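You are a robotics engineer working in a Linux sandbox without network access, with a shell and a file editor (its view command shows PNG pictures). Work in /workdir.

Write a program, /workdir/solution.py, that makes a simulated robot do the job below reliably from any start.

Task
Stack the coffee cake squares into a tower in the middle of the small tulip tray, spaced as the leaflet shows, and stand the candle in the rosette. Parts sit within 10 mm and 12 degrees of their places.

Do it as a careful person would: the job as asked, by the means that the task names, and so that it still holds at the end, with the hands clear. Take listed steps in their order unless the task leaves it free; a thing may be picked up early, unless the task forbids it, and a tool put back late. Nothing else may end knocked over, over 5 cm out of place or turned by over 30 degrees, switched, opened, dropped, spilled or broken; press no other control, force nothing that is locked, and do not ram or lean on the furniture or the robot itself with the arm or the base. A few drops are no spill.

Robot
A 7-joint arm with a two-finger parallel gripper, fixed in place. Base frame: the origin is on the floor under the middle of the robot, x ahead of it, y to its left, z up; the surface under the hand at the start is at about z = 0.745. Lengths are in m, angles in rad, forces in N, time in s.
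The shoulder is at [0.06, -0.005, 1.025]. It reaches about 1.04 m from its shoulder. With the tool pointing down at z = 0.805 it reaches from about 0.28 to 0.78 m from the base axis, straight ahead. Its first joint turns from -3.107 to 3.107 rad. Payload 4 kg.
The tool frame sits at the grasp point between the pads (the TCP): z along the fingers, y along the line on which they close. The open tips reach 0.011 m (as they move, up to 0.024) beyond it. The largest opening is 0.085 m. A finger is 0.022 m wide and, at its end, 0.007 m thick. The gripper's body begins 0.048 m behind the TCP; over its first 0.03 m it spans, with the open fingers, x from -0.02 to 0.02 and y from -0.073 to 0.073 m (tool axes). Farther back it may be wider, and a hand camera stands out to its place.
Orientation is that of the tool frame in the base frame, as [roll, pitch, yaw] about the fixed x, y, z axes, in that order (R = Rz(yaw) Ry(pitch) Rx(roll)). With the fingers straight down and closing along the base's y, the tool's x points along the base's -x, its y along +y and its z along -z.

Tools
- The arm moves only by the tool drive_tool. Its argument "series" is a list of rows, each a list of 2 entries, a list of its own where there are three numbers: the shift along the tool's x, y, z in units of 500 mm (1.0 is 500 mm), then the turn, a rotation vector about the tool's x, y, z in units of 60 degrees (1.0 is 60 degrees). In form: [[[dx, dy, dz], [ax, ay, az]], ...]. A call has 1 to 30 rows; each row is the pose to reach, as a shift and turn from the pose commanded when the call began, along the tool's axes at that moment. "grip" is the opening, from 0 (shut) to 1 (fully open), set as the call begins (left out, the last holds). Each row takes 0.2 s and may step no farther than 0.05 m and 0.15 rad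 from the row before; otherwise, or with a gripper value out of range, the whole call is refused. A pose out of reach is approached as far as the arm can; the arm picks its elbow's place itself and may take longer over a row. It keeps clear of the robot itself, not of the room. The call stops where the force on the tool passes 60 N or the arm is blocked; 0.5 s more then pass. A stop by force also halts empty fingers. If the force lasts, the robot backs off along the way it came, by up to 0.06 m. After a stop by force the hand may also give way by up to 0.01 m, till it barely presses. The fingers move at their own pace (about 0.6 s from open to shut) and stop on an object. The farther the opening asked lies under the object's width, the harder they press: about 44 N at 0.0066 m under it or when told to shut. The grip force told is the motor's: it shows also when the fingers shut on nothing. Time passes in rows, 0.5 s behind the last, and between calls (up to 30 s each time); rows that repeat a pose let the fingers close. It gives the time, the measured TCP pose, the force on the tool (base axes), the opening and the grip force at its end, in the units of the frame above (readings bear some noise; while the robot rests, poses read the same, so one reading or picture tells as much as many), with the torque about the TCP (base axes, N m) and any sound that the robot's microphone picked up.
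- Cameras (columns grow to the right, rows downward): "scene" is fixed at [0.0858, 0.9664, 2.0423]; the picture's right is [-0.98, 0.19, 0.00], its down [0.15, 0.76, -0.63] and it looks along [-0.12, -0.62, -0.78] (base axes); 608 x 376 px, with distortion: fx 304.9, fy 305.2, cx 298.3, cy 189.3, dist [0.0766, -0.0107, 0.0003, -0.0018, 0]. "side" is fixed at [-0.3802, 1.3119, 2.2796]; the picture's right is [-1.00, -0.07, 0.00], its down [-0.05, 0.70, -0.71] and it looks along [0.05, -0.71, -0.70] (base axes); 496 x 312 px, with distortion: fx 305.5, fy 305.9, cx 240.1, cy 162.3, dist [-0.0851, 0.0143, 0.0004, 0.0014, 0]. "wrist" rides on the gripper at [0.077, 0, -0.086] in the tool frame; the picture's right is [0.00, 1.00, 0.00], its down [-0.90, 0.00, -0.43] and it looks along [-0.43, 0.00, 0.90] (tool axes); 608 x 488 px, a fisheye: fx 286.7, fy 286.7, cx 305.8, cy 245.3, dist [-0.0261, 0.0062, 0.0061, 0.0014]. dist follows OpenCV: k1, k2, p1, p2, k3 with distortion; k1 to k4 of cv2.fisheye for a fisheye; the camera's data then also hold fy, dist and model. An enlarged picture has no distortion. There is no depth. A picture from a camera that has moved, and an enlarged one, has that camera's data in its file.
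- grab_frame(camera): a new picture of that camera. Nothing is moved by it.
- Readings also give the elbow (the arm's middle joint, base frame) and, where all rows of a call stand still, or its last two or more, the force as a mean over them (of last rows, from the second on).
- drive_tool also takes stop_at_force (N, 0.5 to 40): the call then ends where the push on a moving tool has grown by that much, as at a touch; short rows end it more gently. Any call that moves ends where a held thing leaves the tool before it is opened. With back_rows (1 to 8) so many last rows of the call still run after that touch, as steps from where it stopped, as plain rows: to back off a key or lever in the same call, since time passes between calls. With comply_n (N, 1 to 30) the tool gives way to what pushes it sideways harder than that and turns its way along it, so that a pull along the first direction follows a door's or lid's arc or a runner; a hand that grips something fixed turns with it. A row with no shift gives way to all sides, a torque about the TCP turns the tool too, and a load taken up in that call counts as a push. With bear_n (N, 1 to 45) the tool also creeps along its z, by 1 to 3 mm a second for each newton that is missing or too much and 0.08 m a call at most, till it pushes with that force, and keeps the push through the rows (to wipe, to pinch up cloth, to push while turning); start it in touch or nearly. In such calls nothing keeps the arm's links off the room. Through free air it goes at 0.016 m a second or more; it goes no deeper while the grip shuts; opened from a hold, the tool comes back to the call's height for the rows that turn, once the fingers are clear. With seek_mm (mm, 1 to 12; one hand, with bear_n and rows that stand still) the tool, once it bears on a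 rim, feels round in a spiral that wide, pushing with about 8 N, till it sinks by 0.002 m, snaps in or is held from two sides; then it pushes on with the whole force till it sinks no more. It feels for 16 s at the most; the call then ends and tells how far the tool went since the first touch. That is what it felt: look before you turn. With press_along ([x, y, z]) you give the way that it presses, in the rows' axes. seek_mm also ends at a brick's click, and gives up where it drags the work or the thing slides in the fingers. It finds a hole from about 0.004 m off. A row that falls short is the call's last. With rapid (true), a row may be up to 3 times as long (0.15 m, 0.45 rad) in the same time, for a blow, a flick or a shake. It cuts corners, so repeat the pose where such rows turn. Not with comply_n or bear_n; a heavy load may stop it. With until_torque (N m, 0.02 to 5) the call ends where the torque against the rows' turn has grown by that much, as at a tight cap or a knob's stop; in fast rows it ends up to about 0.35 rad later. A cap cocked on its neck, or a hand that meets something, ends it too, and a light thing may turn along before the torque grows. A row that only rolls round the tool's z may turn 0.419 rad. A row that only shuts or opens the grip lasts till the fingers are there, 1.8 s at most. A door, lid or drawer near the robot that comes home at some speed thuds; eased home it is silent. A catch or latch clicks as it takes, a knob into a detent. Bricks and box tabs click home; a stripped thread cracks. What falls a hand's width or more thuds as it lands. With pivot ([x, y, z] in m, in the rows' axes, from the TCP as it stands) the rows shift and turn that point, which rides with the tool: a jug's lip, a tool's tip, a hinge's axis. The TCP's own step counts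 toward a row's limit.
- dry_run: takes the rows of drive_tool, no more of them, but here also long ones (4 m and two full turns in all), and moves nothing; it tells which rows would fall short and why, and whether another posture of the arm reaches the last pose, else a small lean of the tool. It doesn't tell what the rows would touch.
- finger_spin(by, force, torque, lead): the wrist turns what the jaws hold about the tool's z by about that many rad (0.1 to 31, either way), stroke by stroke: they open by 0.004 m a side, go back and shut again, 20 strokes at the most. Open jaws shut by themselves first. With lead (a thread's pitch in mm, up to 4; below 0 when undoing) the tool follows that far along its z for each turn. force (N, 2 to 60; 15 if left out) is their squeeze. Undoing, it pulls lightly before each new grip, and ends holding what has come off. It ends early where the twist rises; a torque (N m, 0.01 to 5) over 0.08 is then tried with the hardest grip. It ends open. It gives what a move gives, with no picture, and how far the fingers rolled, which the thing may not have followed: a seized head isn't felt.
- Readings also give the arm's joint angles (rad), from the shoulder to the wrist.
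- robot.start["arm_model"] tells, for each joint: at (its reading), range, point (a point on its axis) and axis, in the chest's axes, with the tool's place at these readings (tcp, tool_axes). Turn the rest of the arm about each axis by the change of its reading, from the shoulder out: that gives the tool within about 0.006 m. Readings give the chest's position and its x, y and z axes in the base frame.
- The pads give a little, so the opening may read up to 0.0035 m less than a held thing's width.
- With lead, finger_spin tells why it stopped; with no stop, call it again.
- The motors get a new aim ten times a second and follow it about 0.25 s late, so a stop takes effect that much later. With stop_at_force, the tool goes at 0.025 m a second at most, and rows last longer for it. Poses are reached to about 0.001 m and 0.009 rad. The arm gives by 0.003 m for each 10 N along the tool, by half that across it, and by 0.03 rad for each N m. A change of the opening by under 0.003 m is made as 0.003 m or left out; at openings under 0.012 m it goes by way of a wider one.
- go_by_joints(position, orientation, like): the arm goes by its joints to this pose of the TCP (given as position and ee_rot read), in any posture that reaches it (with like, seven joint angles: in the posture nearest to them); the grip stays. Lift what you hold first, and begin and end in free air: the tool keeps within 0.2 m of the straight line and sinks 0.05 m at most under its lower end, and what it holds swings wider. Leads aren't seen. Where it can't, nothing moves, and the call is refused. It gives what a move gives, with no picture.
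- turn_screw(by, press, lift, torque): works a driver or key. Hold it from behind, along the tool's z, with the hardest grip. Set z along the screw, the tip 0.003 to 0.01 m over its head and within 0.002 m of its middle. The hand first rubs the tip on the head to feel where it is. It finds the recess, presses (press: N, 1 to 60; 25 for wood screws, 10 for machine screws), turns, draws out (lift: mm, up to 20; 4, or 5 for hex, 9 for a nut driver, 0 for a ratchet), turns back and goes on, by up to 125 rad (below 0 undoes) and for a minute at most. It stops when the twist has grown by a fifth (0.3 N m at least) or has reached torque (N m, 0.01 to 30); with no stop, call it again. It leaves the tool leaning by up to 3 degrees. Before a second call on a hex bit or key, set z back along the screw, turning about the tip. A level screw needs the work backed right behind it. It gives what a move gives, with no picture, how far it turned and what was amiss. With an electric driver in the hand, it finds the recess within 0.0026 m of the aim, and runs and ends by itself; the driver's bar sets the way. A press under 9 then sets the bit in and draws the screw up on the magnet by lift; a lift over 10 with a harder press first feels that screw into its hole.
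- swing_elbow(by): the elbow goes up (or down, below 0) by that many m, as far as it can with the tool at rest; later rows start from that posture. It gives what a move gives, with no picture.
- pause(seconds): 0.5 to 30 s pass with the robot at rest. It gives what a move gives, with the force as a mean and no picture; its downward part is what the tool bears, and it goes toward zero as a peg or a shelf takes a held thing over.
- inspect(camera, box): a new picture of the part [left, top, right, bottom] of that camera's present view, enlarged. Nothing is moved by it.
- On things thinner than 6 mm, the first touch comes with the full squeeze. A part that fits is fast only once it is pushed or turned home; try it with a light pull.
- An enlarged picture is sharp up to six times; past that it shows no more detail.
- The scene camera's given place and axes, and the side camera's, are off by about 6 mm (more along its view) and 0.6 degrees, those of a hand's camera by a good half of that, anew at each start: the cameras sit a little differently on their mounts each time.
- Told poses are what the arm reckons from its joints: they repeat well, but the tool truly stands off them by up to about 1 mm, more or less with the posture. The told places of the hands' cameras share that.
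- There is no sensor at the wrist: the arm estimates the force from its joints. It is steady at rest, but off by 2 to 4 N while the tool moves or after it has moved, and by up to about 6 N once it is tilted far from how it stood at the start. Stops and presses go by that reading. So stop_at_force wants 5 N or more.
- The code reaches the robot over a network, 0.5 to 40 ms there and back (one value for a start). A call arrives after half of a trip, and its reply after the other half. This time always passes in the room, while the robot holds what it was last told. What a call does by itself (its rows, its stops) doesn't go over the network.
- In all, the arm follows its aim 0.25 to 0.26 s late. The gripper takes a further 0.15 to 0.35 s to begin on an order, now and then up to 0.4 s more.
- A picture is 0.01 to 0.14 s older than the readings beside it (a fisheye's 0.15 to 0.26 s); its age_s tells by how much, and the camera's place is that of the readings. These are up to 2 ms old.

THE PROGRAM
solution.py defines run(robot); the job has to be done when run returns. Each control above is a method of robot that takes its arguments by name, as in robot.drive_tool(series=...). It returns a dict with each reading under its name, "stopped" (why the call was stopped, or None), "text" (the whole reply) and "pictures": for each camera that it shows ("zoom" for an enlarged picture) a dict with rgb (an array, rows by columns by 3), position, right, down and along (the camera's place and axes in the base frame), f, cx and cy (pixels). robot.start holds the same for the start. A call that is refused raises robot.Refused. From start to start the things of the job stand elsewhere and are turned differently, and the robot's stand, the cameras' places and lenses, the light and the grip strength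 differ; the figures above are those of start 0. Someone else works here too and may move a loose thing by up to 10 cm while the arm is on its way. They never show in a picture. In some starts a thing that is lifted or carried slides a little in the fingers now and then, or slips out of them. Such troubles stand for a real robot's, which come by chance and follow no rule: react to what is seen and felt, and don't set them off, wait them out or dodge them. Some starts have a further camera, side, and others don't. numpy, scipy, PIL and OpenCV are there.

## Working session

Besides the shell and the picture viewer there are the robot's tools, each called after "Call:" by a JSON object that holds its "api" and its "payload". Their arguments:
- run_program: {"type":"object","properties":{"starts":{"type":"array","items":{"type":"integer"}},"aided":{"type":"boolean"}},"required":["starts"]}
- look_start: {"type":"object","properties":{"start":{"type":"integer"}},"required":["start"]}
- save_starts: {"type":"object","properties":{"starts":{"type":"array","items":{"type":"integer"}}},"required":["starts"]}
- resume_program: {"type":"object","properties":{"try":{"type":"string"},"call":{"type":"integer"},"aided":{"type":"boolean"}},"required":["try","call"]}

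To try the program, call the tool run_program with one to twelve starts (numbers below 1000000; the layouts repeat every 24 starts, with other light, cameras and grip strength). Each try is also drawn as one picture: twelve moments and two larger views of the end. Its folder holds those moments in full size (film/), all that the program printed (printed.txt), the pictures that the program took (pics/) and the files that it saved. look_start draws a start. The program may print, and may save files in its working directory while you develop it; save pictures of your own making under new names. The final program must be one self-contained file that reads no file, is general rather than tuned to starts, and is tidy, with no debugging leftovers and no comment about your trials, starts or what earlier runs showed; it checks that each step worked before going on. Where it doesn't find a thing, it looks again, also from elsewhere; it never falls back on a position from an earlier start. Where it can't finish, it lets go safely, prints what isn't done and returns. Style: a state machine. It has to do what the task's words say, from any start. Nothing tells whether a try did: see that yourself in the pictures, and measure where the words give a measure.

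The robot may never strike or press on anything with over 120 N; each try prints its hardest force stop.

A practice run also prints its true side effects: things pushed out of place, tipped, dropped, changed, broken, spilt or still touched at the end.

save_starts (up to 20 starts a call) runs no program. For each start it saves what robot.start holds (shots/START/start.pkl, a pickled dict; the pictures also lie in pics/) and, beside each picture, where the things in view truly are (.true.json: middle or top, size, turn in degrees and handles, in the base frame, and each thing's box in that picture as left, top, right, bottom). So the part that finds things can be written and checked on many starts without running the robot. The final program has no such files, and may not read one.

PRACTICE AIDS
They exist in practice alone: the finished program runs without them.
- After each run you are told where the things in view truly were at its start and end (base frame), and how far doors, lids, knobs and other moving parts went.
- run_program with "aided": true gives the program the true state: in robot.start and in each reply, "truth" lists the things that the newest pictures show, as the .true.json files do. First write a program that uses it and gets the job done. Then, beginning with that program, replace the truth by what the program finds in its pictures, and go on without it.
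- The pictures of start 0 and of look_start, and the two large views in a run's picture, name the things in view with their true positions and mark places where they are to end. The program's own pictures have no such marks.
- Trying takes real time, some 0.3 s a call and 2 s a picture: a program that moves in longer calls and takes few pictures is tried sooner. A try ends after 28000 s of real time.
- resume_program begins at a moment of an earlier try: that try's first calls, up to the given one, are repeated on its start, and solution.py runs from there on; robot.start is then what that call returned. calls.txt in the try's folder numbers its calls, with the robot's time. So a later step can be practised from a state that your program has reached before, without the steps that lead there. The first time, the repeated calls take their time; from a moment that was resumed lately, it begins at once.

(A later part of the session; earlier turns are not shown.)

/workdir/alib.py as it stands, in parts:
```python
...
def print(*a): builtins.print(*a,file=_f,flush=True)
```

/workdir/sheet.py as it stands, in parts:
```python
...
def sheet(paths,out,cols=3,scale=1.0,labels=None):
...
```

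```bash
cd /workdir; cat sheet.py; cat tools_dump.py; ls runs/014_start0 runs/014_start0/pics; cat shots/0/pics/000_wrist.true.json 2>/dev/null | head -c 3000
```

```text
import sys,cv2,numpy as np
def sheet(paths,out,cols=3,scale=1.0,labels=None):
    ims=[cv2.imread(p) if isinstance(p,str) else p for p in paths]
    h=max(i.shape[0] for i in ims); w=max(i.shape[1] for i in ims)
    rows=(len(ims)+cols-1)//cols
    S=np.zeros((rows*h,cols*w,3),np.uint8)
    for k,i in enumerate(ims):
        S[k//cols*h:k//cols*h+i.shape[0],k%cols*w:k%cols*w+i.shape[1]]=i
        l=labels[k] if labels else (paths[k] if isinstance(paths[k],str) else str(k))
        cv2.putText(S,str(l)[-40:],(k%cols*w+5,k//cols*h+18),0,0.55,(0,255,255),2)
    if scale!=1: S=cv2.resize(S,None,fx=scale,fy=scale,interpolation=cv2.INTER_AREA if scale<1 else cv2.INTER_CUBIC)
    cv2.imwrite(out,S)
if __name__=='__main__':
    sheet(sys.argv[4:],sys.argv[1],int(sys.argv[2]),float(sys.argv[3]))
import json,glob,pickle,sys
for s in range(24):
    th={}
    try: st=pickle.load(open(f'shots/{s}/start.pkl','rb'))
    except: continue
    for f in glob.glob(f'shots/{s}/pics/*.true.json'):
        for t in json.load(open(f))['things']:
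            th[(t['name'],tuple(t['centre']))]=t
    print('== start',s,st['position'],st['ee_rot'],list(st['pictures']),len(th))
    print('  '+'; '.join(f"{t['name'][:5]} {t['centre'][0]:.3f} {t['centre'][1]:.3f} {t['yaw']:.0f}" for k,t in sorted(th.items())))
    print('  ',{(t['name'][:5],tuple(t['size']),tuple(t['foot_top_z'])) for t in th.values()})
runs/014_start0:
calls.txt
film
film.png
log.pkl
out.txt
pics
printed.txt
solution.py

runs/014_start0/pics:
000_scene.json
000_scene.png
000_side.json
000_side.png
000_wrist.json
000_wrist.png
003_wrist.json
003_wrist.png
005_wrist.json
005_wrist.png
008_wrist.json
008_wrist.png
010_wrist.json
010_wrist.png
013_wrist.json
013_wrist.png
015_wrist.json
015_wrist.png
017_wrist.json
017_wrist.png
020_wrist.json
020_wrist.png
022_wrist.json
022_wrist.png
024_wrist.json
024_wrist.png
{"time_s": 0.0, "things": [{"name": "small tulip tray", "centre": [0.587, -0.058, 0.761], "size": [0.333, 0.224, 0.033], "yaw": -89.0, "tilt": 0, "foot_top_z": [0.745, 0.778], "handles": [[0.584, 0.103, 0.771], [0.589, -0.218, 0.771]], "box": [294, 204, 494, 330]}, {"name": "chocolate-topped cake square", "centre": [0.655, -0.284, 0.773], "size": [0.048, 0.048, 0.036], "yaw": -88.0, "tilt": 0, "foot_top_z": [0.755, 0.791], "box": [246, 291, 278, 325]}, {"name": "white-iced cake square", "centre": [0.495, -0.366, 0.773], "size": [0.048, 0.048, 0.036], "yaw": -94.0, "tilt": 0, "foot_top_z": [0.755, 0.791], "box": [182, 202, 221, 242]}, {"name": "white-iced cake square", "centre": [0.655, 0.164, 0.773], "size": [0.048, 0.048, 0.036], "yaw": -91.0, "tilt": 0, "foot_top_z": [0.755, 0.791], "box": [474, 284, 508, 317]}, {"name": "white-iced cake square", "centre": [0.495, -0.284, 0.773], "size": [0.048, 0.048, 0.036], "yaw": -83.0, "tilt": 0, "foot_top_z":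 [0.755, 0.791], "box": [234, 200, 275, 243]}, {"name": "chocolate-topped cake square", "centre": [0.575, -0.366, 0.773], "size": [0.048, 0.048, 0.036], "yaw": -84.0, "tilt": 0, "foot_top_z": [0.755, 0.791], "box": [190, 249, 228, 287]}, {"name": "chocolate-topped cake square", "centre": [0.735, -0.284, 0.773], "size": [0.048, 0.048, 0.036], "yaw": -85.0, "tilt": 0, "foot_top_z": [0.755, 0.791], "box": [250, 325, 281, 357]}, {"name": "white-iced cake square", "centre": [0.495, 0.164, 0.773], "size": [0.048, 0.048, 0.036], "yaw": -92.0, "tilt": 0, "foot_top_z": [0.755, 0.791], "box": [497, 209, 532, 242]}, {"name": "chocolate-topped cake square", "centre": [0.575, 0.246, 0.773], "size": [0.048, 0.048, 0.036], "yaw": -90.0, "tilt": 0, "foot_top_z": [0.755, 0.791], "box": [515, 249, 546, 280]}, {"name": "chocolate-topped cake square", "centre": [0.655, -0.366, 0.773], "size": [0.048, 0.048, 0.036], "yaw": -88.0, "tilt": 0, "foot_top_z": [0.755, 0.791], "box": [199, 290, 235, 324]}, {"name": "coffee-iced cake square", "centre": [0.575, 0.164, 0.773], "size": [0.048, 0.048, 0.036], "yaw": -96.0, "tilt": 0, "foot_top_z": [0.755, 0.791], "box": [485, 248, 520, 283]}, {"name": "coffee-iced cake square", "centre": [0.495, 0.246, 0.773], "size": [0.048, 0.048, 0.036], "yaw": -89.0, "tilt": 0, "foot_top_z": [0.755, 0.791], "box": [526, 212, 558, 242]}, {"name": "coffee-iced cake square", "centre": [0.735, 0.246, 0.773], "size": [0.048, 0.048, 0.036], "yaw": -93.0, "tilt": 0, "foot_top_z": [0.755, 0.791], "box": [490, 310, 521, 341]}, {"name": "coffee-iced cake square", "centre": [0.575, -0.284, 0.773], "size": [0.048, 0.048, 0.036], "yaw": -85.0, "tilt": 0, "foot_top_z": [0.755, 0.791], "box": [239, 249, 276, 288]}, {"name": "rosette cake square", "centre": [0.655, 0.246, 0.78], "size":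 [0.048, 0.048, 0.05], "yaw": -96.0, "tilt": 0, "foot_top_z": [0.755, 0.805], "box": [503, 281, 534, 313]}, {"name": "birthday candle", "centre": [0.735, -0.366, 0.798], "size": [0.014, 0.014, 0.079], "yaw": -90.0, "tilt": 0, "foo
```

```bash
cd /workdir; python3 sheet.py v/a.png 3 1.0 $(ls runs/014_start0/pics/*_wrist.png | sed -n 2,7p); python3 sheet.py v/b.png 3 1.0 $(ls runs/014_start4/pics/*_wrist.png | sed -n 2,2p) $(ls runs/014_start4/pics/*_wrist.png | sed -n 7,11p); which gcc g++ cc; python3 -c "import numba" 
```

```text
which: no gcc in (/usr/local/sbin:/usr/local/bin:/usr/sbin:/usr/bin:/sbin:/bin)
which: no g++ in (/usr/local/sbin:/usr/local/bin:/usr/sbin:/usr/bin:/sbin:/bin)
which: no cc in (/usr/local/sbin:/usr/local/bin:/usr/sbin:/usr/bin:/sbin:/bin)
Traceback (most recent call last):
  File "<string>", line 1, in <module>
    import numba
ModuleNotFoundError: No module named 'numba'
```

View /workdir/v/a.png

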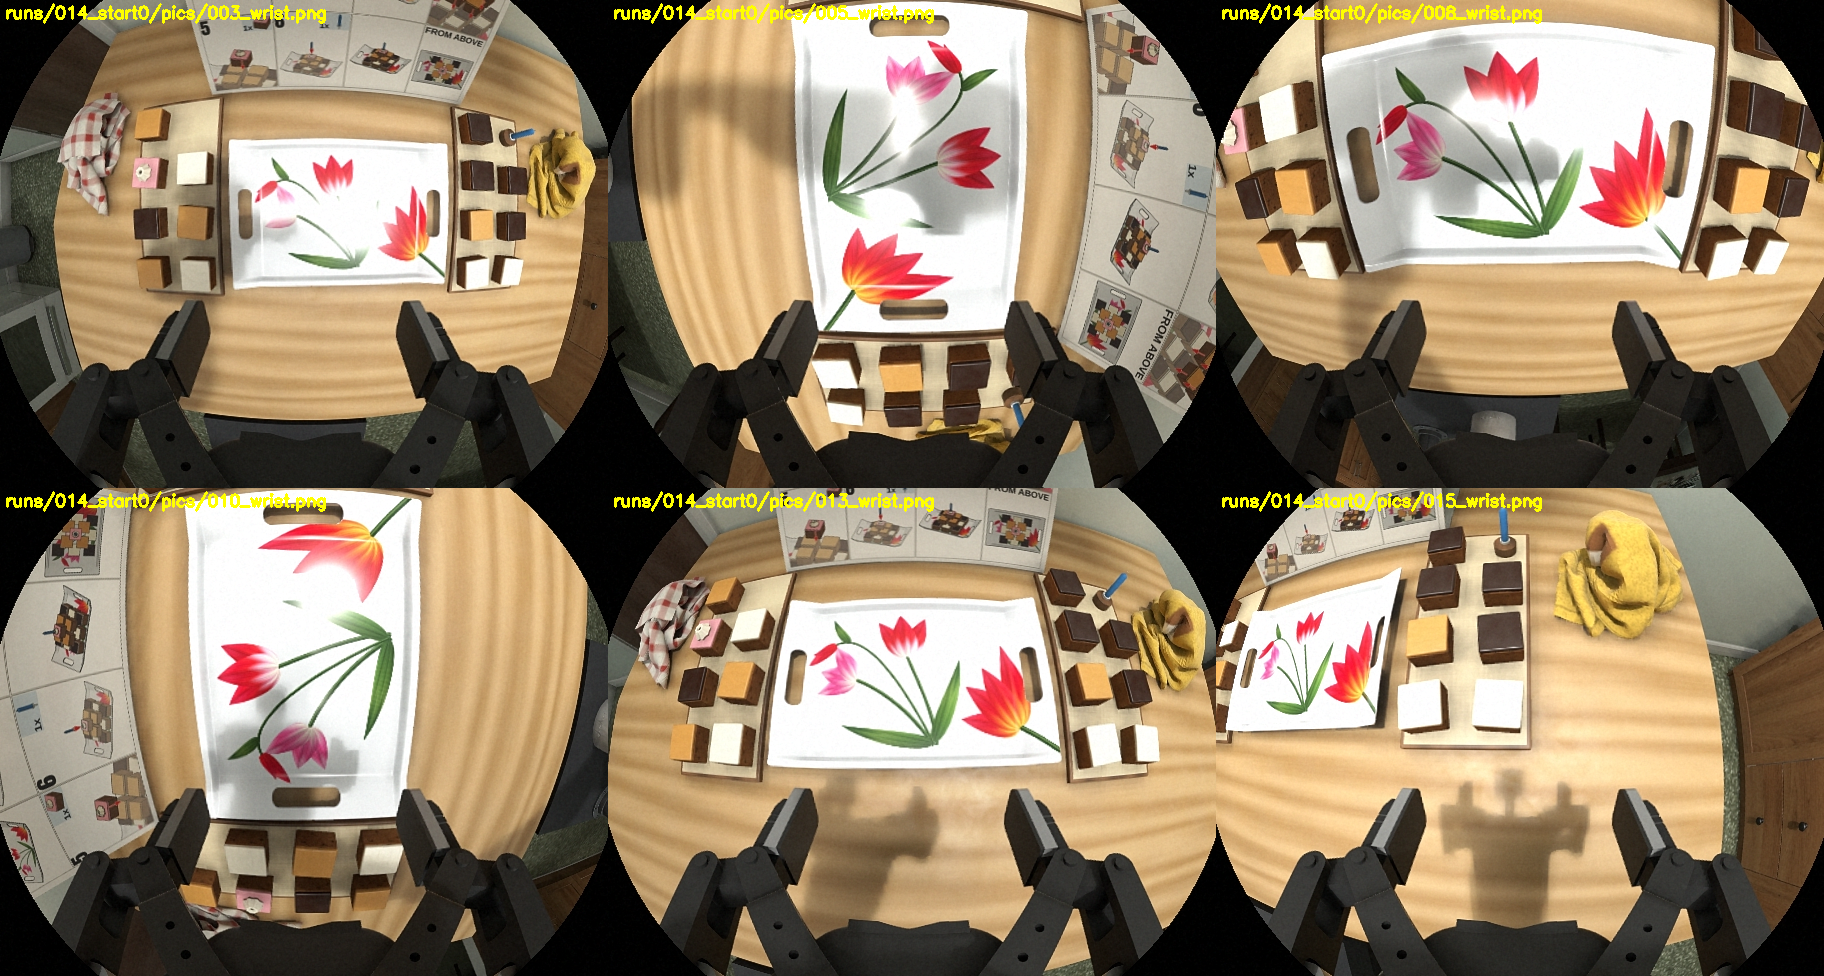

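View /workdir/v/b.png

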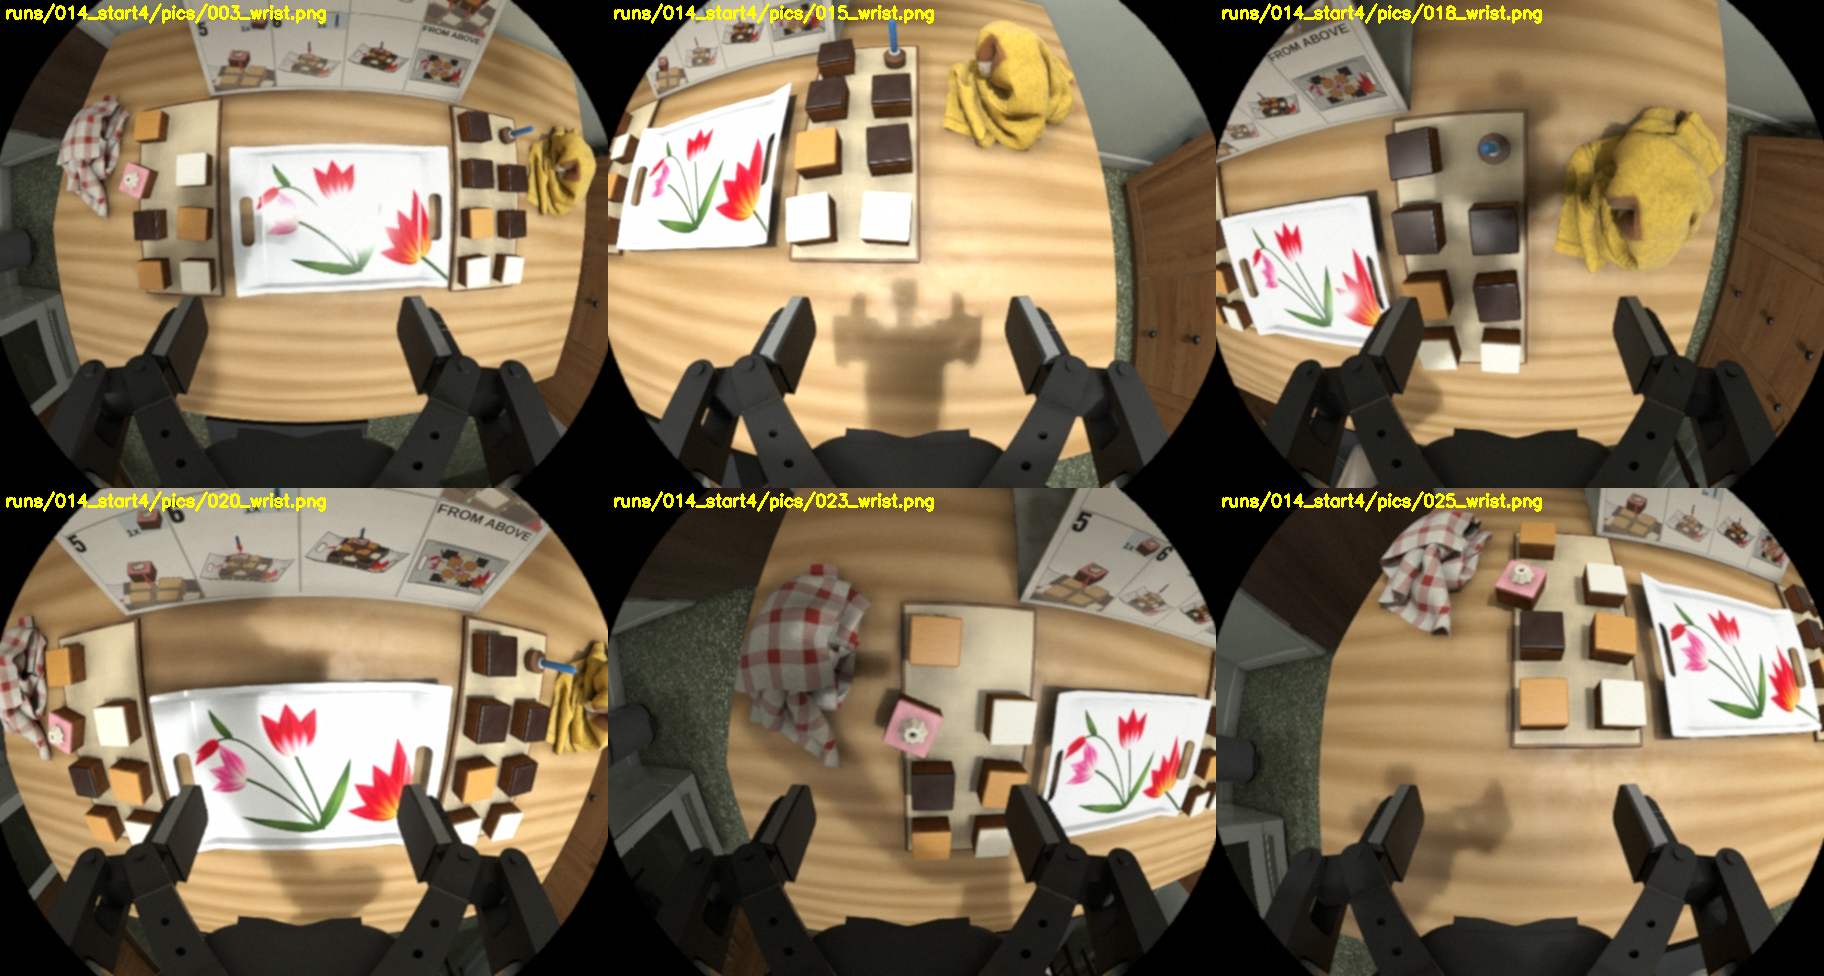

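```bash
cd /workdir; cat > ds.py <<'EOF'
import pickle,glob,cv2,numpy as np,os
def load(run):
    log=pickle.load(open(f'/workdir/runs/{run}/log.pkl','rb'))
    files=sorted(f for f in glob.glob(f'/workdir/runs/{run}/pics/*_wrist.png') if not f.endswith('000_wrist.png'))
    assert len(files)==len(log),(len(files),len(log))
    for l,f in zip(log,files):
        l['file']=f
    return log
def pic(l):
    p=dict(l['pic']); p['rgb']=cv2.imread(l['file'])[:,:,::-1].copy(); return p
CAL=[f'014_start{s}' for s in (0,4,7,10,12,14,15,9,16,22)]
FULL=['010_start0']+[f'011_start{s}' for s in (4,7,10,12,14,15)]
EOF
python3 -c "
from ds import *
from sheet import sheet
L=[load(r) for r in CAL]
sheet([l[0]['file'] for l in L[2:]],'v/a.png',4,0.8)
l=L[0][0]; print(l['pic']); print(l['last']); print(l['truth'])
"
```

```text
{'position': array([5.9860e-01, 7.0000e-04, 1.1845e+00]), 'right': array([ 6.0e-04, -1.0e+00,  2.6e-03]), 'down': array([-9.889e-01, -2.000e-04,  1.490e-01]), 'along': array([-0.149 , -0.0027, -0.9889]), 'f': 286.7, 'cx': 305.8, 'cy': 245.3, 'fy': 286.7, 'dist': array([-0.0261,  0.0062,  0.0061,  0.0014]), 'model': 'fisheye', 'age_s': 0.23}
{'stopped': None, 'text': 'time: 7.6\nposition: [0.5502, 0.0003, 1.0803]\nee_rot: [3.138, -0.295, 0.002]\nwrist_force: [-0.9, 3.7, -1.3]\nmoment: [-0.46, -0.13, -0.41]\nwidth: 0.0851\nfinger_force: 0.1\njoint angles: [-0.094, 0.223, -0.119, 1.538, 0.038, 1.087, -0.031]\nelbow: [0.1519, -0.0139, 1.435]\nchest position: [0.0, -0.0, 1.0248]\nchest axes: [[1.0, 0.0, 0.0], [0.0, 1.0, 0.0], [0.0, 0.0, 1.0]]', 'time': 7.6, 'position': [0.5502, 0.0003, 1.0803], 'ee_rot': [3.138, -0.295, 0.002], 'wrist_force': [-0.9, 3.7, -1.3], 'moment': [-0.46, -0.13, -0.41], 'width': 0.0851, 'finger_force': 0.1, 'joint angles': [-0.094, 0.223, -0.119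, 1.538, 0.038, 1.087, -0.031], 'elbow': [0.1519, -0.0139, 1.435], 'chest position': [0.0, -0.0, 1.0248], 'chest axes': [[1.0, 0.0, 0.0], [0.0, 1.0, 0.0], [0.0, 0.0, 1.0]]}
[{'name': 'small tulip tray', 'centre': [0.587, -0.058, 0.761], 'size': [0.333, 0.224, 0.033], 'yaw': -89.0, 'tilt': 0, 'foot_top_z': [0.745, 0.778], 'handles': [[0.584, 0.103, 0.771], [0.589, -0.218, 0.771]]}, {'name': 'chocolate-topped cake square', 'centre': [0.655, -0.284, 0.773], 'size': [0.048, 0.048, 0.036], 'yaw': -88.0, 'tilt': 0, 'foot_top_z': [0.755, 0.791]}, {'name': 'white-iced cake square', 'centre': [0.495, -0.366, 0.773], 'size': [0.048, 0.048, 0.036], 'yaw': -94.0, 'tilt': 0, 'foot_top_z': [0.755, 0.791]}, {'name': 'white-iced cake square', 'centre': [0.655, 0.164, 0.773], 'size': [0.048, 0.048, 0.036], 'yaw': -91.0, 'tilt': 0, 'foot_top_z': [0.755, 0.791]}, {'name': 'white-iced cake square', 'centre': [0.495, -0.284, 0.773], 'size': [0.048, 0.048, 0.036], 'yaw': -83.0, 'tilt': 0, 'foot_top_z': [0.755, 0.791]}, {'name': 'chocolate-topped cake square', 'centre': [0.575, -0.366, 0.773], 'size': [0.048, 0.048, 0.036], 'yaw': -84.0, 'tilt': 0, 'foot_top_z': [0.755, 0.791]}, {'name': 'chocolate-topped cake square', 'centre': [0.735, -0.284, 0.773], 'size': [0.048, 0.048, 0.036], 'yaw': -85.0, 'tilt': 0, 'foot_top_z': [0.755, 0.791]}, {'name': 'white-iced cake square', 'centre': [0.495, 0.164, 0.773], 'size': [0.048, 0.048, 0.036], 'yaw': -92.0, 'tilt': 0, 'foot_top_z': [0.755, 0.791]}, {'name': 'chocolate-topped cake square', 'centre': [0.575, 0.246, 0.773], 'size': [0.048, 0.048, 0.036], 'yaw': -90.0, 'tilt': 0, 'foot_top_z': [0.755, 0.791]}, {'name': 'chocolate-topped cake square', 'centre': [0.655, -0.366, 0.773], 'size': [0.048, 0.048, 0.036], 'yaw': -88.0, 'tilt': 0, 'foot_top_z': [0.755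, 0.791]}, {'name': 'coffee-iced cake square', 'centre': [0.575, 0.164, 0.773], 'size': [0.048, 0.048, 0.036], 'yaw': -96.0, 'tilt': 0, 'foot_top_z': [0.755, 0.791]}, {'name': 'coffee-iced cake square', 'centre': [0.495, 0.246, 0.773], 'size': [0.048, 0.048, 0.036], 'yaw': -89.0, 'tilt': 0, 'foot_top_z': [0.755, 0.791]}, {'name': 'coffee-iced cake square', 'centre': [0.735, 0.246, 0.773], 'size': [0.048, 0.048, 0.036], 'yaw': -93.0, 'tilt': 0, 'foot_top_z': [0.755, 0.791]}, {'name': 'coffee-iced cake square', 'centre': [0.575, -0.284, 0.773], 'size': [0.048, 0.048, 0.036], 'yaw': -85.0, 'tilt': 0, 'foot_top_z': [0.755, 0.791]}, {'name': 'rosette cake square', 'centre': [0.655, 0.246, 0.78], 'size': [0.048, 0.048, 0.05], 'yaw': -96.0, 'tilt': 0, 'foot_top_z': [0.755, 0.805]}, {'name': 'birthday candle', 'centre': [0.735, -0.366, 0.798], 'size': [0.014, 0.014, 0.079], 'yaw': -90.0, 'tilt': 0, 'foot_top_z': [0.758, 0.837]}]
```

View /workdir/v/a.png

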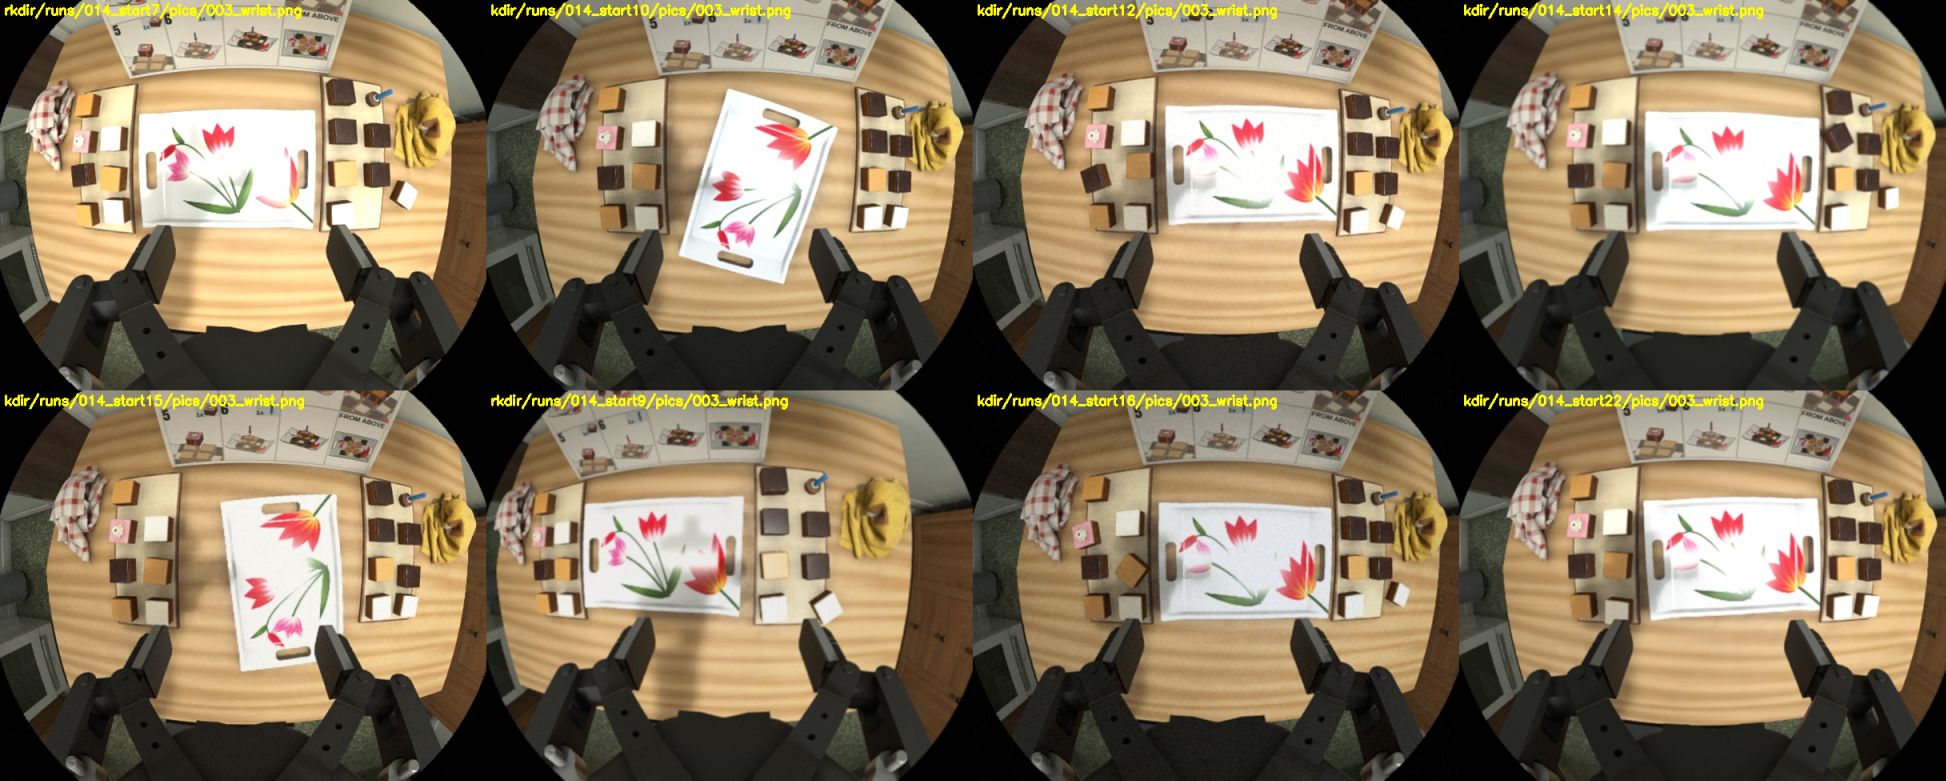

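```bash
cd /workdir; cat > rim.py <<'EOF'
from ds import *
from scipy.spatial.transform import Rotation as Rot
from scipy.optimize import least_squares
from sheet import sheet
def proj(p,P,cal=np.zeros(6)):
    A=np.array([p['right'],p['down'],p['along']]); u,_,vt=np.linalg.svd(A); A=u@vt
    q=(P-p['position'])@A.T-cal[:3]; q=q@Rot.from_rotvec(cal[3:]).as_matrix()
    r=np.hypot(q[...,0],q[...,1])+1e-12; th=np.arctan2(r,q[...,2]); t2=th*th; k=p['dist']
    d=th*(1+t2*(k[0]+t2*(k[1]+t2*(k[2]+t2*k[3]))))*p['f']/r
    return np.stack([q[...,0]*d+p['cx'],q[...,1]*d+p['cy']],-1)
KX=np.array([0,.05,.1,.12,.13,.14,.15,.16,.1665]); KY=np.array([0,.04,.07,.09,.1,.112])
shape0=np.r_[np.full(len(KX),.112),np.interp(KX,[0,.13,.1665],[.016,.016,.033]),np.full(len(KY),.1665),np.full(len(KY),.033)]
sx=np.linspace(-.162,.162,61); sy=np.linspace(-.107,.107,37)
def rim(shape,e=0):
    a,b,c,d=np.split(shape,[len(KX),2*len(KX),2*len(KX)+len(KY)])
    out=[]
    for s in(1,-1):
        x=-s*(sx+e); out.append(np.c_[x,s*np.interp(abs(x),KX,a),np.interp(abs(x),KX,b)])
        y=s*(sy+e); out.append(np.c_[s*np.interp(abs(y),KY,c),y,np.interp(abs(y),KY,d)])
    return np.vstack(out)
def world(P,t):
    return Rot.from_euler('z',t[2]).apply(P)+[t[0],t[1],0.745]
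def hits(p,t,cal,shape,reach):
    uv=proj(p,world(rim(shape),t),cal); tg=proj(p,world(rim(shape,1e-3),t),cal)-uv; tg/=np.linalg.norm(tg,axis=1)[:,None]
    n=np.c_[-tg[:,1],tg[:,0]]
    s=np.arange(-reach,reach+.1,.25)
    q=(uv[:,None]+s[None,:,None]*n[:,None]).astype(np.float32)
    pr=cv2.remap(p['B'],q[...,0],q[...,1],cv2.INTER_CUBIC); dk=cv2.remap(p['ok'],q[...,0],q[...,1],cv2.INTER_NEAREST).min(1)
    g=-np.gradient(pr,axis=1)*4
    k=g.argmax(1); ok=(g.max(1)>8)&(k>0)&(k<len(s)-1)&(dk>0)
    return uv+s[k][:,None]*n,n,ok
if __name__=='__main__':
    D=[]
    for r in CAL:
        L=load(r)[:5]; P=[pic(l) for l in L]
        for p in P:
            p['B']=cv2.GaussianBlur(p['rgb'][...,2].astype(np.float32),(0,0),0.8); ok=np.ones(p['B'].shape,np.uint8); ok[290:,60:225]=0; ok[290:,385:560]=0; ok[420:]=0; p['ok']=ok
        T=[[t for t in l['truth'] if 'tray' in t['name']][0] for l in L]; t=T[0]
        assert all(x['centre']==t['centre'] for x in T),r
        D.append(dict(P=P,t0=np.r_[t['centre'][:2],np.radians(t['yaw'])]))
    ns=len(shape0); x=np.r_[shape0,np.concatenate([np.r_[d['t0'],np.zeros(7)] for d in D])]; x0=x.copy()
    for reach in (9,5,3,2.5):
        H=[[hits(p,x[ns+10*i:][:3],x[ns+10*i+3:][:6],x[:ns],reach) for p in d['P']] for i,d in enumerate(D)]
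        def res(x):
            out=[]; R=rim(x[:ns])
            for i,d in enumerate(D):
                v=x[ns+10*i:][:10]; W=world(R,v[:3])
                for p,(h,n,ok) in zip(d['P'],H[i]): out.append(((proj(p,W[ok],v[3:9])-h[ok])*n[ok]).sum(1)+v[9])
                out.append(v[3:9]/[.003,.003,.003,.006,.006,.006]*0.5); out.append([v[9]*2])
            out.append((x[:ns]-shape0)/0.02)
            return np.concatenate(out)
        sol=least_squares(res,x,loss='cauchy',f_scale=0.7,x_scale=0.002,max_nfev=12); x=sol.x
        print(reach,np.median(abs(sol.fun)),len(sol.fun))
    np.set_printoptions(precision=1,suppress=True,linewidth=200)
    for v in np.split(x[:ns],[len(KX),2*len(KX),2*len(KX)+len(KY)]): print(v*1e3)
    for i,d in enumerate(D):
        v=x[ns+10*i:][:10]; print(CAL[i],(v[:2]-d['t0'][:2])*1e3,np.degrees(v[2:3]-d['t0'][2]),v[3:6]*1e3,np.degrees(v[6:9]),v[9:])
    np.save('rimfit.npy',x)
    ims=[]
    for p,(h,n,ok) in zip(D[0]['P'][1:],H[0][1:]):
        im=cv2.resize(p['rgb'][...,::-1],None,fx=1.6,fy=1.6)
        for u,o in zip(proj(p,world(rim(x[:ns]),x[ns:][:3]),x[ns+3:][:6]),ok): cv2.circle(im,tuple(np.round((u+.5)*1.6-.5).astype(int)),1,(255,0,0) if o else (0,0,255),-1)
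        ims.append(im)
    sheet(ims,'v/a.png',2,1)
EOF
time python3 rim.py
```

```text
9 0.3378186017184207 8640
5 0.25765318308545965 8919
3 0.2629191652399767 9036
2.5 0.26032830096446324 9055
[113.  113.  113.  113.  113.  113.1 113.  113.  113.3]
[13.8 13.8 13.8 13.7 15.2 19.8 24.2 28.8 30.5]
[166.4 166.5 166.5 166.6 166.8 165.8]
[33.1 33.  33.  32.9 32.8 35.8]
014_start0 [0.2 1.1] [0.1] [ 2.1 -3.4 -0.4] [-0.1 -0.  -0.3] [-0.2]
014_start4 [-0.3  0.2] [-0.4] [ 2.3 -0.2  1.5] [0.2 0.  0.2] [-0.2]
014_start7 [-0.6  0.5] [0.1] [-3.7  7.1 -0.8] [-0.1  0.   0.1] [-0.1]
014_start10 [-1.   0.5] [0.6] [-1.5  3.3 -4.8] [-0.  -0.3  0.2] [-0.3]
014_start12 [ 0.1 -1.4] [0.4] [-3.5 -0.5 -4.5] [-0.5 -0.6 -0.7] [0.]
014_start14 [-0.1  0.7] [0.1] [ 1.8  1.4 -2.7] [-0.3 -0.1 -0.3] [0.1]
014_start15 [-1.6 -0.1] [0.4] [ 1.5 -2.  -7.3] [-0.5 -0.2 -0. ] [-0.2]
014_start9 [ 0.3 -1.2] [0.6] [ 2.6  2.8 -6.8] [-0.   0.2 -0.5] [-0.2]
014_start16 [ 0.7 -0.5] [0.] [ 1.   2.3 -3.9] [-0.1  0.1 -0.2] [-0.4]
014_start22 [-0.1  0.6] [0.5] [-3.5  2.6 -0.8] [-0.3  0.4 -0.8] [0.1]
real	0m16.942s
user	0m21.616s
sys	0m0.446s
```

View /workdir/v/a.png

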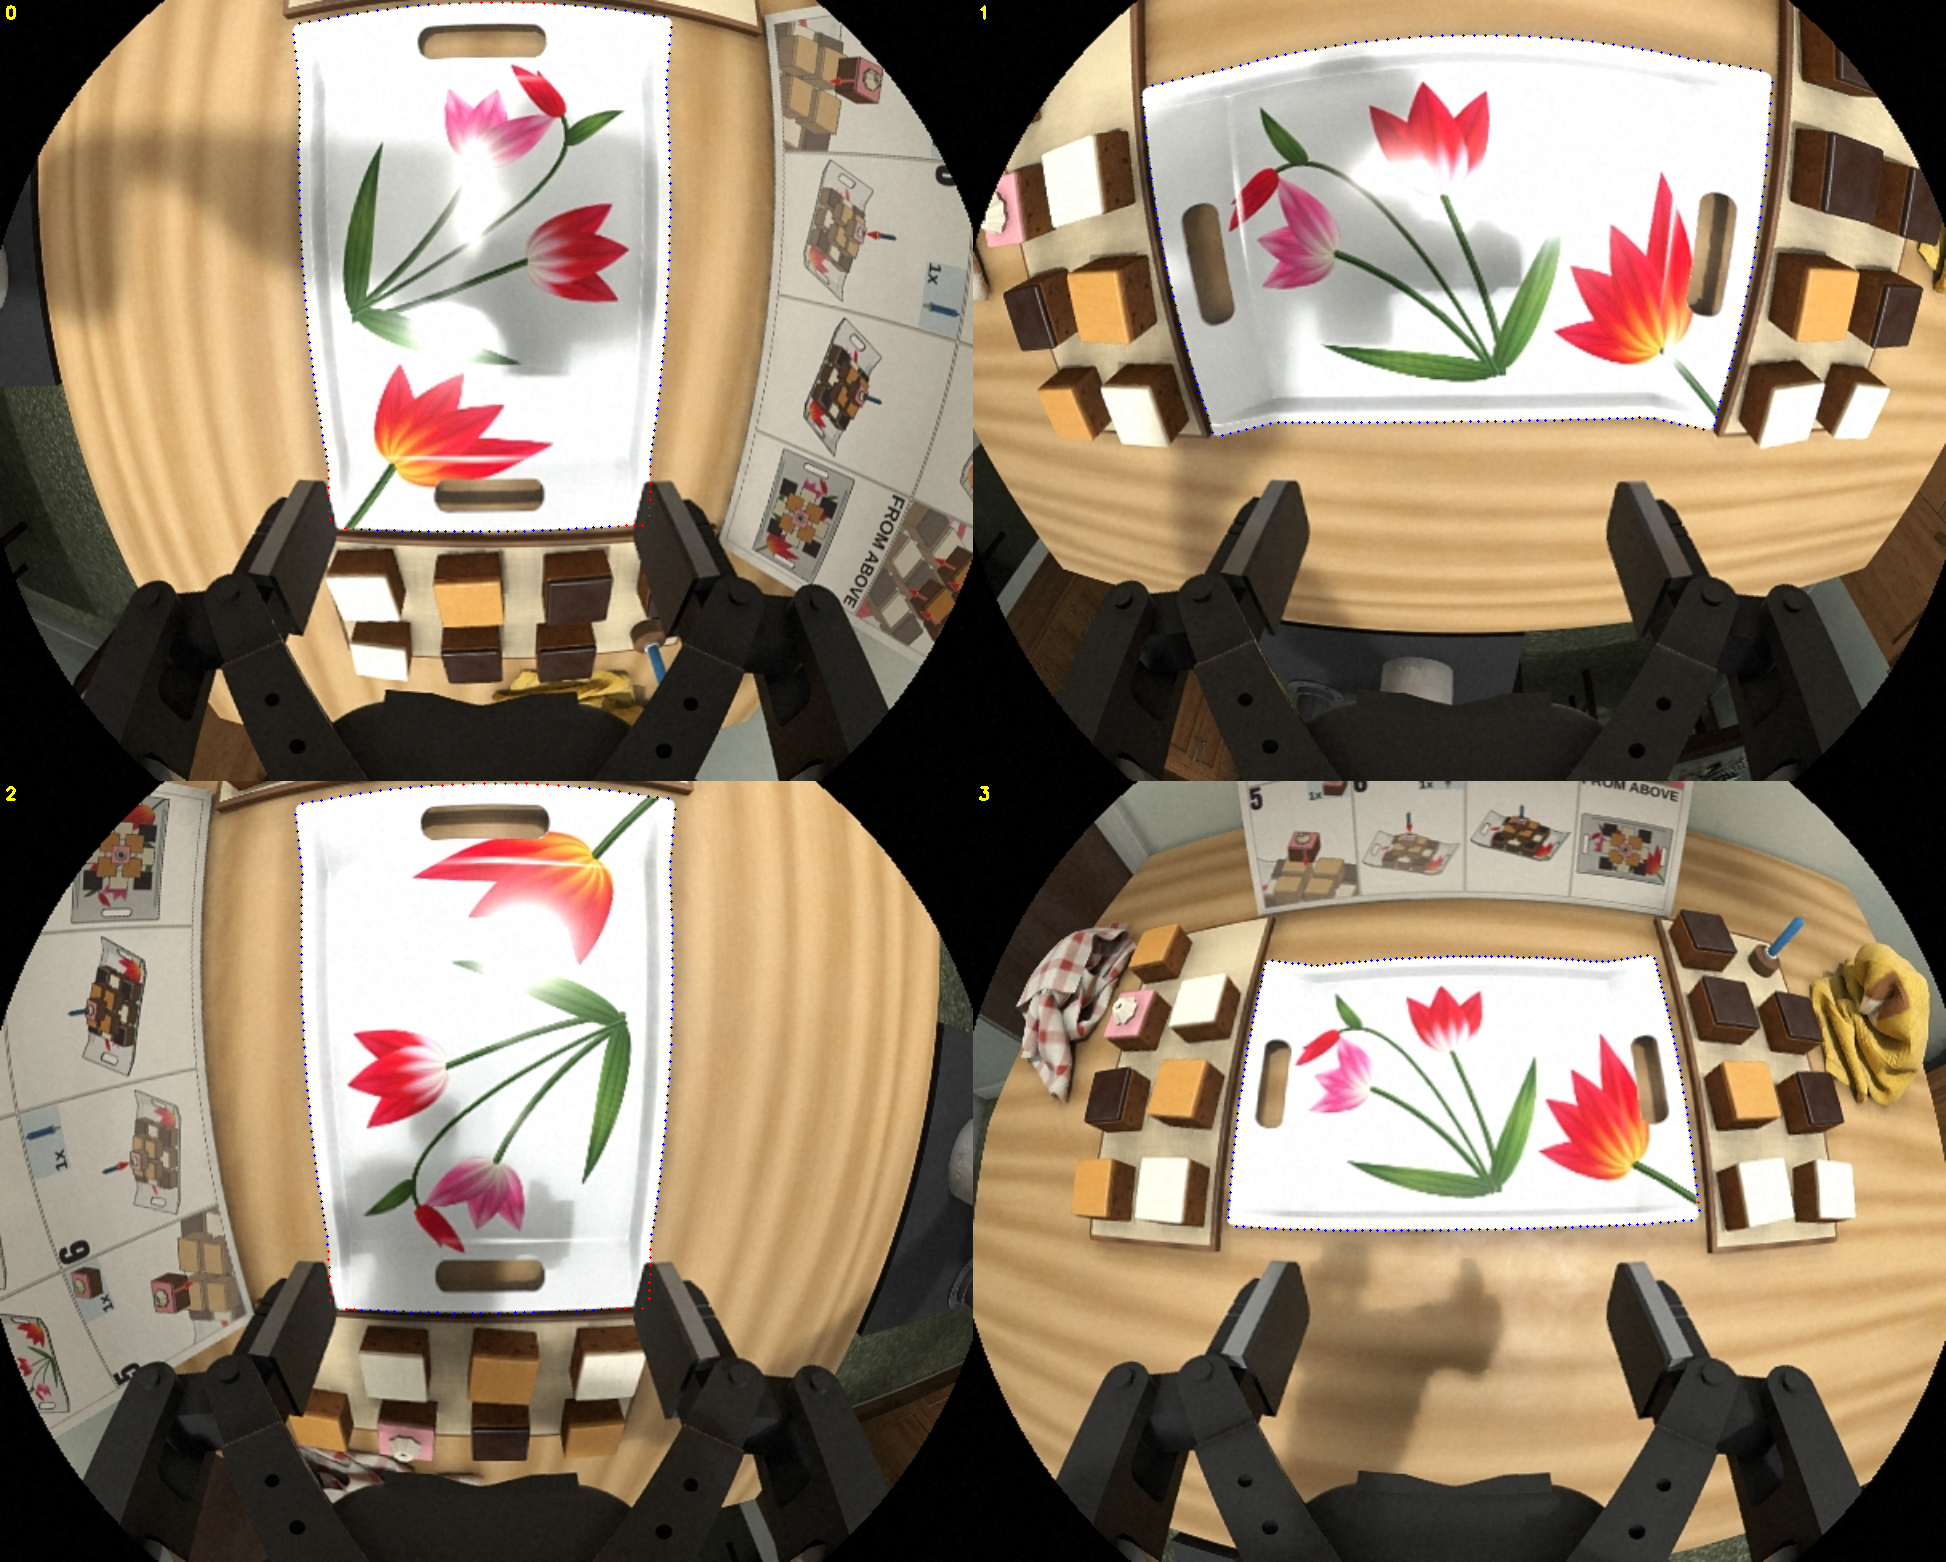

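```bash
cd /workdir; cat > hand.py <<'EOF'
from rim import *
X=np.load('rimfit.npy'); ns=len(shape0)
CALS={int(r.split('start')[1]):X[ns+10*i+3:][:6] for i,r in enumerate(CAL)}
def tip(w): return 0.0245-2.75*(w-0.015)**2
def boxes(w):
    t,h=tip(w),w/2
    B=[(-.011,.011,h,h+.007,t-.0375,t),(-.0075,.0075,h+.007,h+.0135,t-.045,t-.006),(-.0195,.0195,h-.008,h+.015,t-.066,t-.039),(-.015,.015,h+.012,h+.034,t-.07,t-.042),(-.0195,.0195,0,.068,-.1,-.058),(-.02,.02,0,.04,-.1,-.048)]
    return B+[(a,b,-d,-c,e,f) for a,b,c,d,e,f in B]
if __name__=='__main__':
    L=load('010_start0'); ims=[]
    for want in (0.085,0.06,0.044,0.01):
        l=min(L,key=lambda l:abs(l['last']['width']-want)); p=pic(l); w=l['last']['width']
        im=cv2.resize((255*(p['rgb'][...,::-1]/255)**0.55).astype(np.uint8),None,fx=2,fy=2)
        R=Rot.from_euler('xyz',l['last']['ee_rot']); o=np.array(l['last']['position'])
        for k,b in enumerate(boxes(w)[:6]):
            C=np.array([[b[i],b[2+j],b[4+m]] for i in(0,1) for j in(0,1) for m in(0,1)])
            for i in range(8):
                for bit in(1,2,4):
                    if not i&bit:
                        uv=proj(p,R.apply(np.linspace(C[i],C[i|bit],8))+o,CALS[0]); cv2.polylines(im,[np.round(uv*2+.5).astype(np.int32)],False,[(0,0,255),(0,255,0),(255,0,0),(0,255,255),(255,0,255),(255,255,0)][k],1)
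        ims.append(im[460:,200:1150])
    sheet(ims,'v/a.png',2,1)
EOF
python3 hand.py
```

```text
(no output)
```

View /workdir/v/a.png

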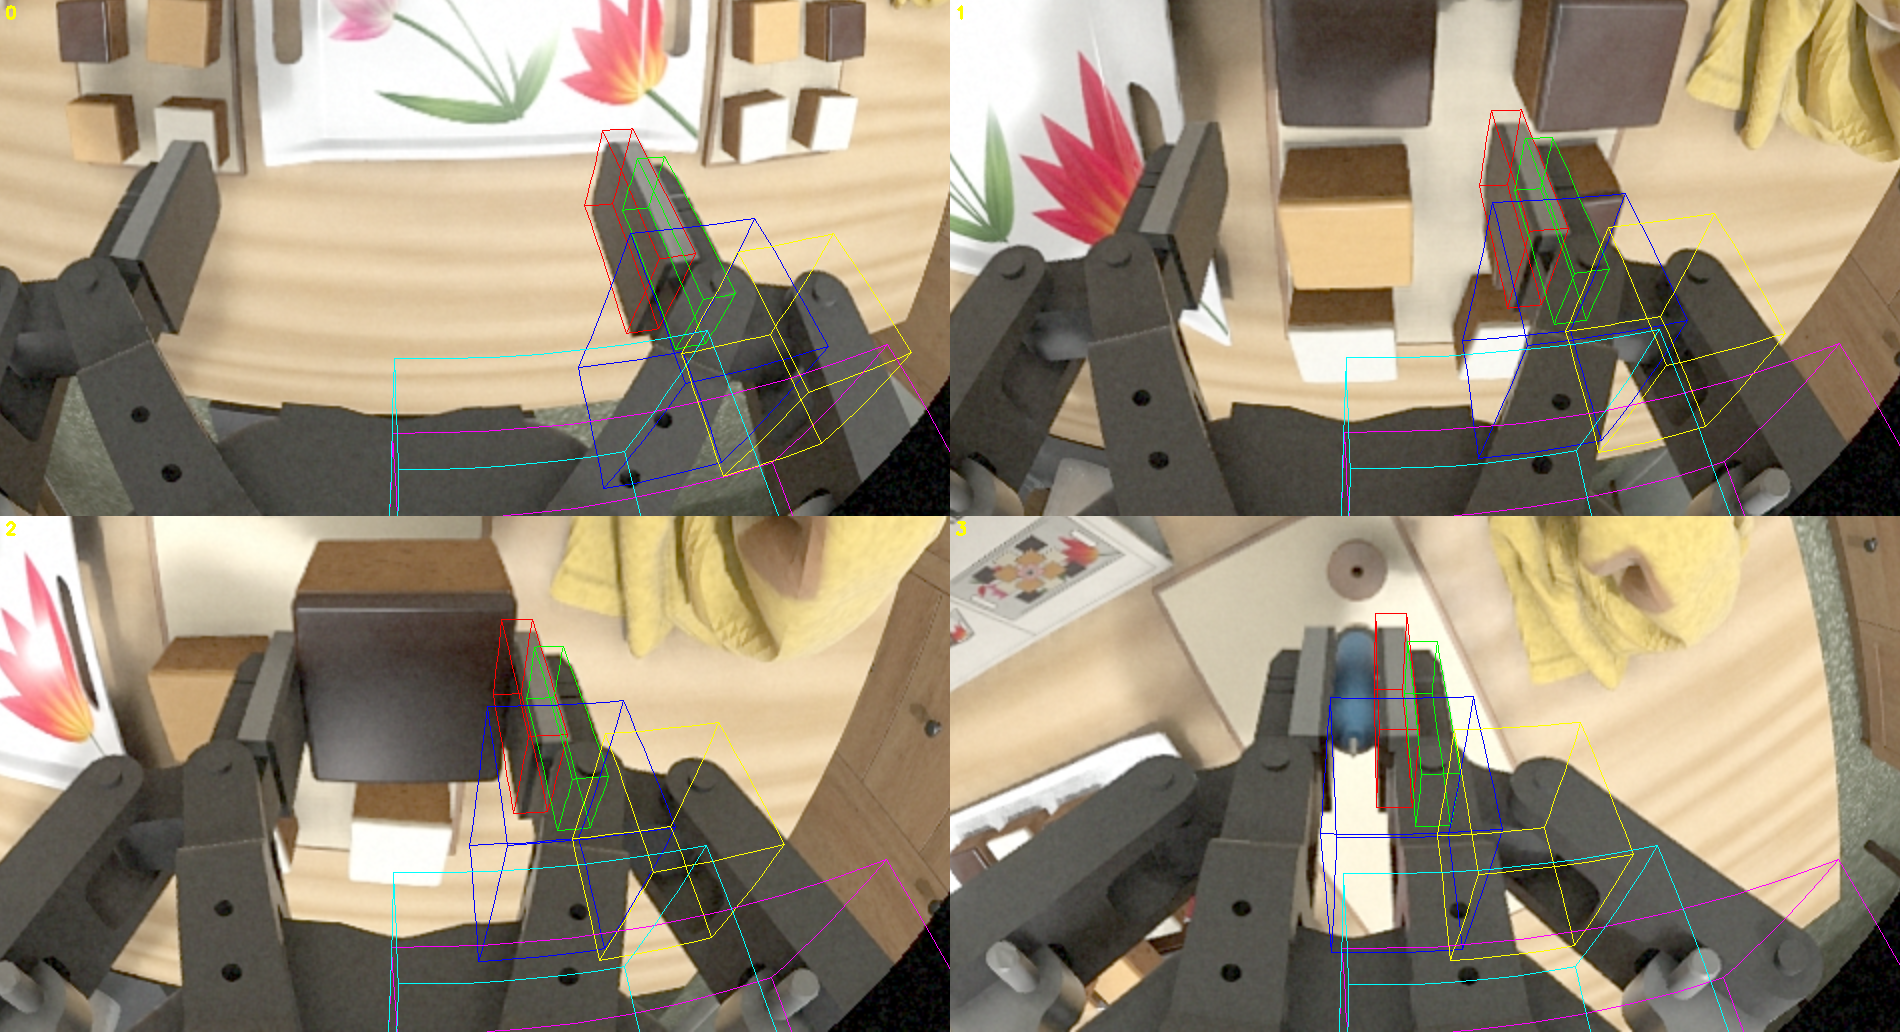

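```bash
cd /workdir; cat > hand2.py <<'EOF'
from hand import *
def boxes(w):
    t,h=tip(w)-0.003,w/2
    B=[(-.011,.011,h,h+.007,t-.0375,t),(-.0075,.0075,h+.007,h+.0135,t-.045,t-.006)]
    return B+[(a,b,-d,-c,e,f) for a,b,c,d,e,f in B]
ims=[]
for r in CAL:
    l=load(r)[4]; p=pic(l); w=l['last']['width']; cal=CALS[int(r.split('start')[1])]
    im=cv2.resize((255*(p['rgb'][...,::-1]/255)**0.55).astype(np.uint8),None,fx=3,fy=3,interpolation=cv2.INTER_CUBIC)
    R=Rot.from_euler('xyz',l['last']['ee_rot']); o=np.array(l['last']['position'])
    for k,b in enumerate(boxes(w)):
        if k%2: continue
        C=np.array([[b[i],b[2+j],b[4+m]] for i in(0,1) for j in(0,1) for m in(0,1)])
        for i in range(8):
            for bit in(1,2,4):
                if not i&bit:
                    uv=proj(p,R.apply(np.linspace(C[i],C[i|bit],8))+o,cal); cv2.polylines(im,[np.round(uv*3+1).astype(np.int32)],False,(0,0,255),1)
    ims.append(np.hstack([im[830:1250,450:680],im[830:1250,1160:1390]]))
sheet(ims,'v/a.png',4,1,CAL)
EOF
python3 hand2.py
```

```text
(no output)
```

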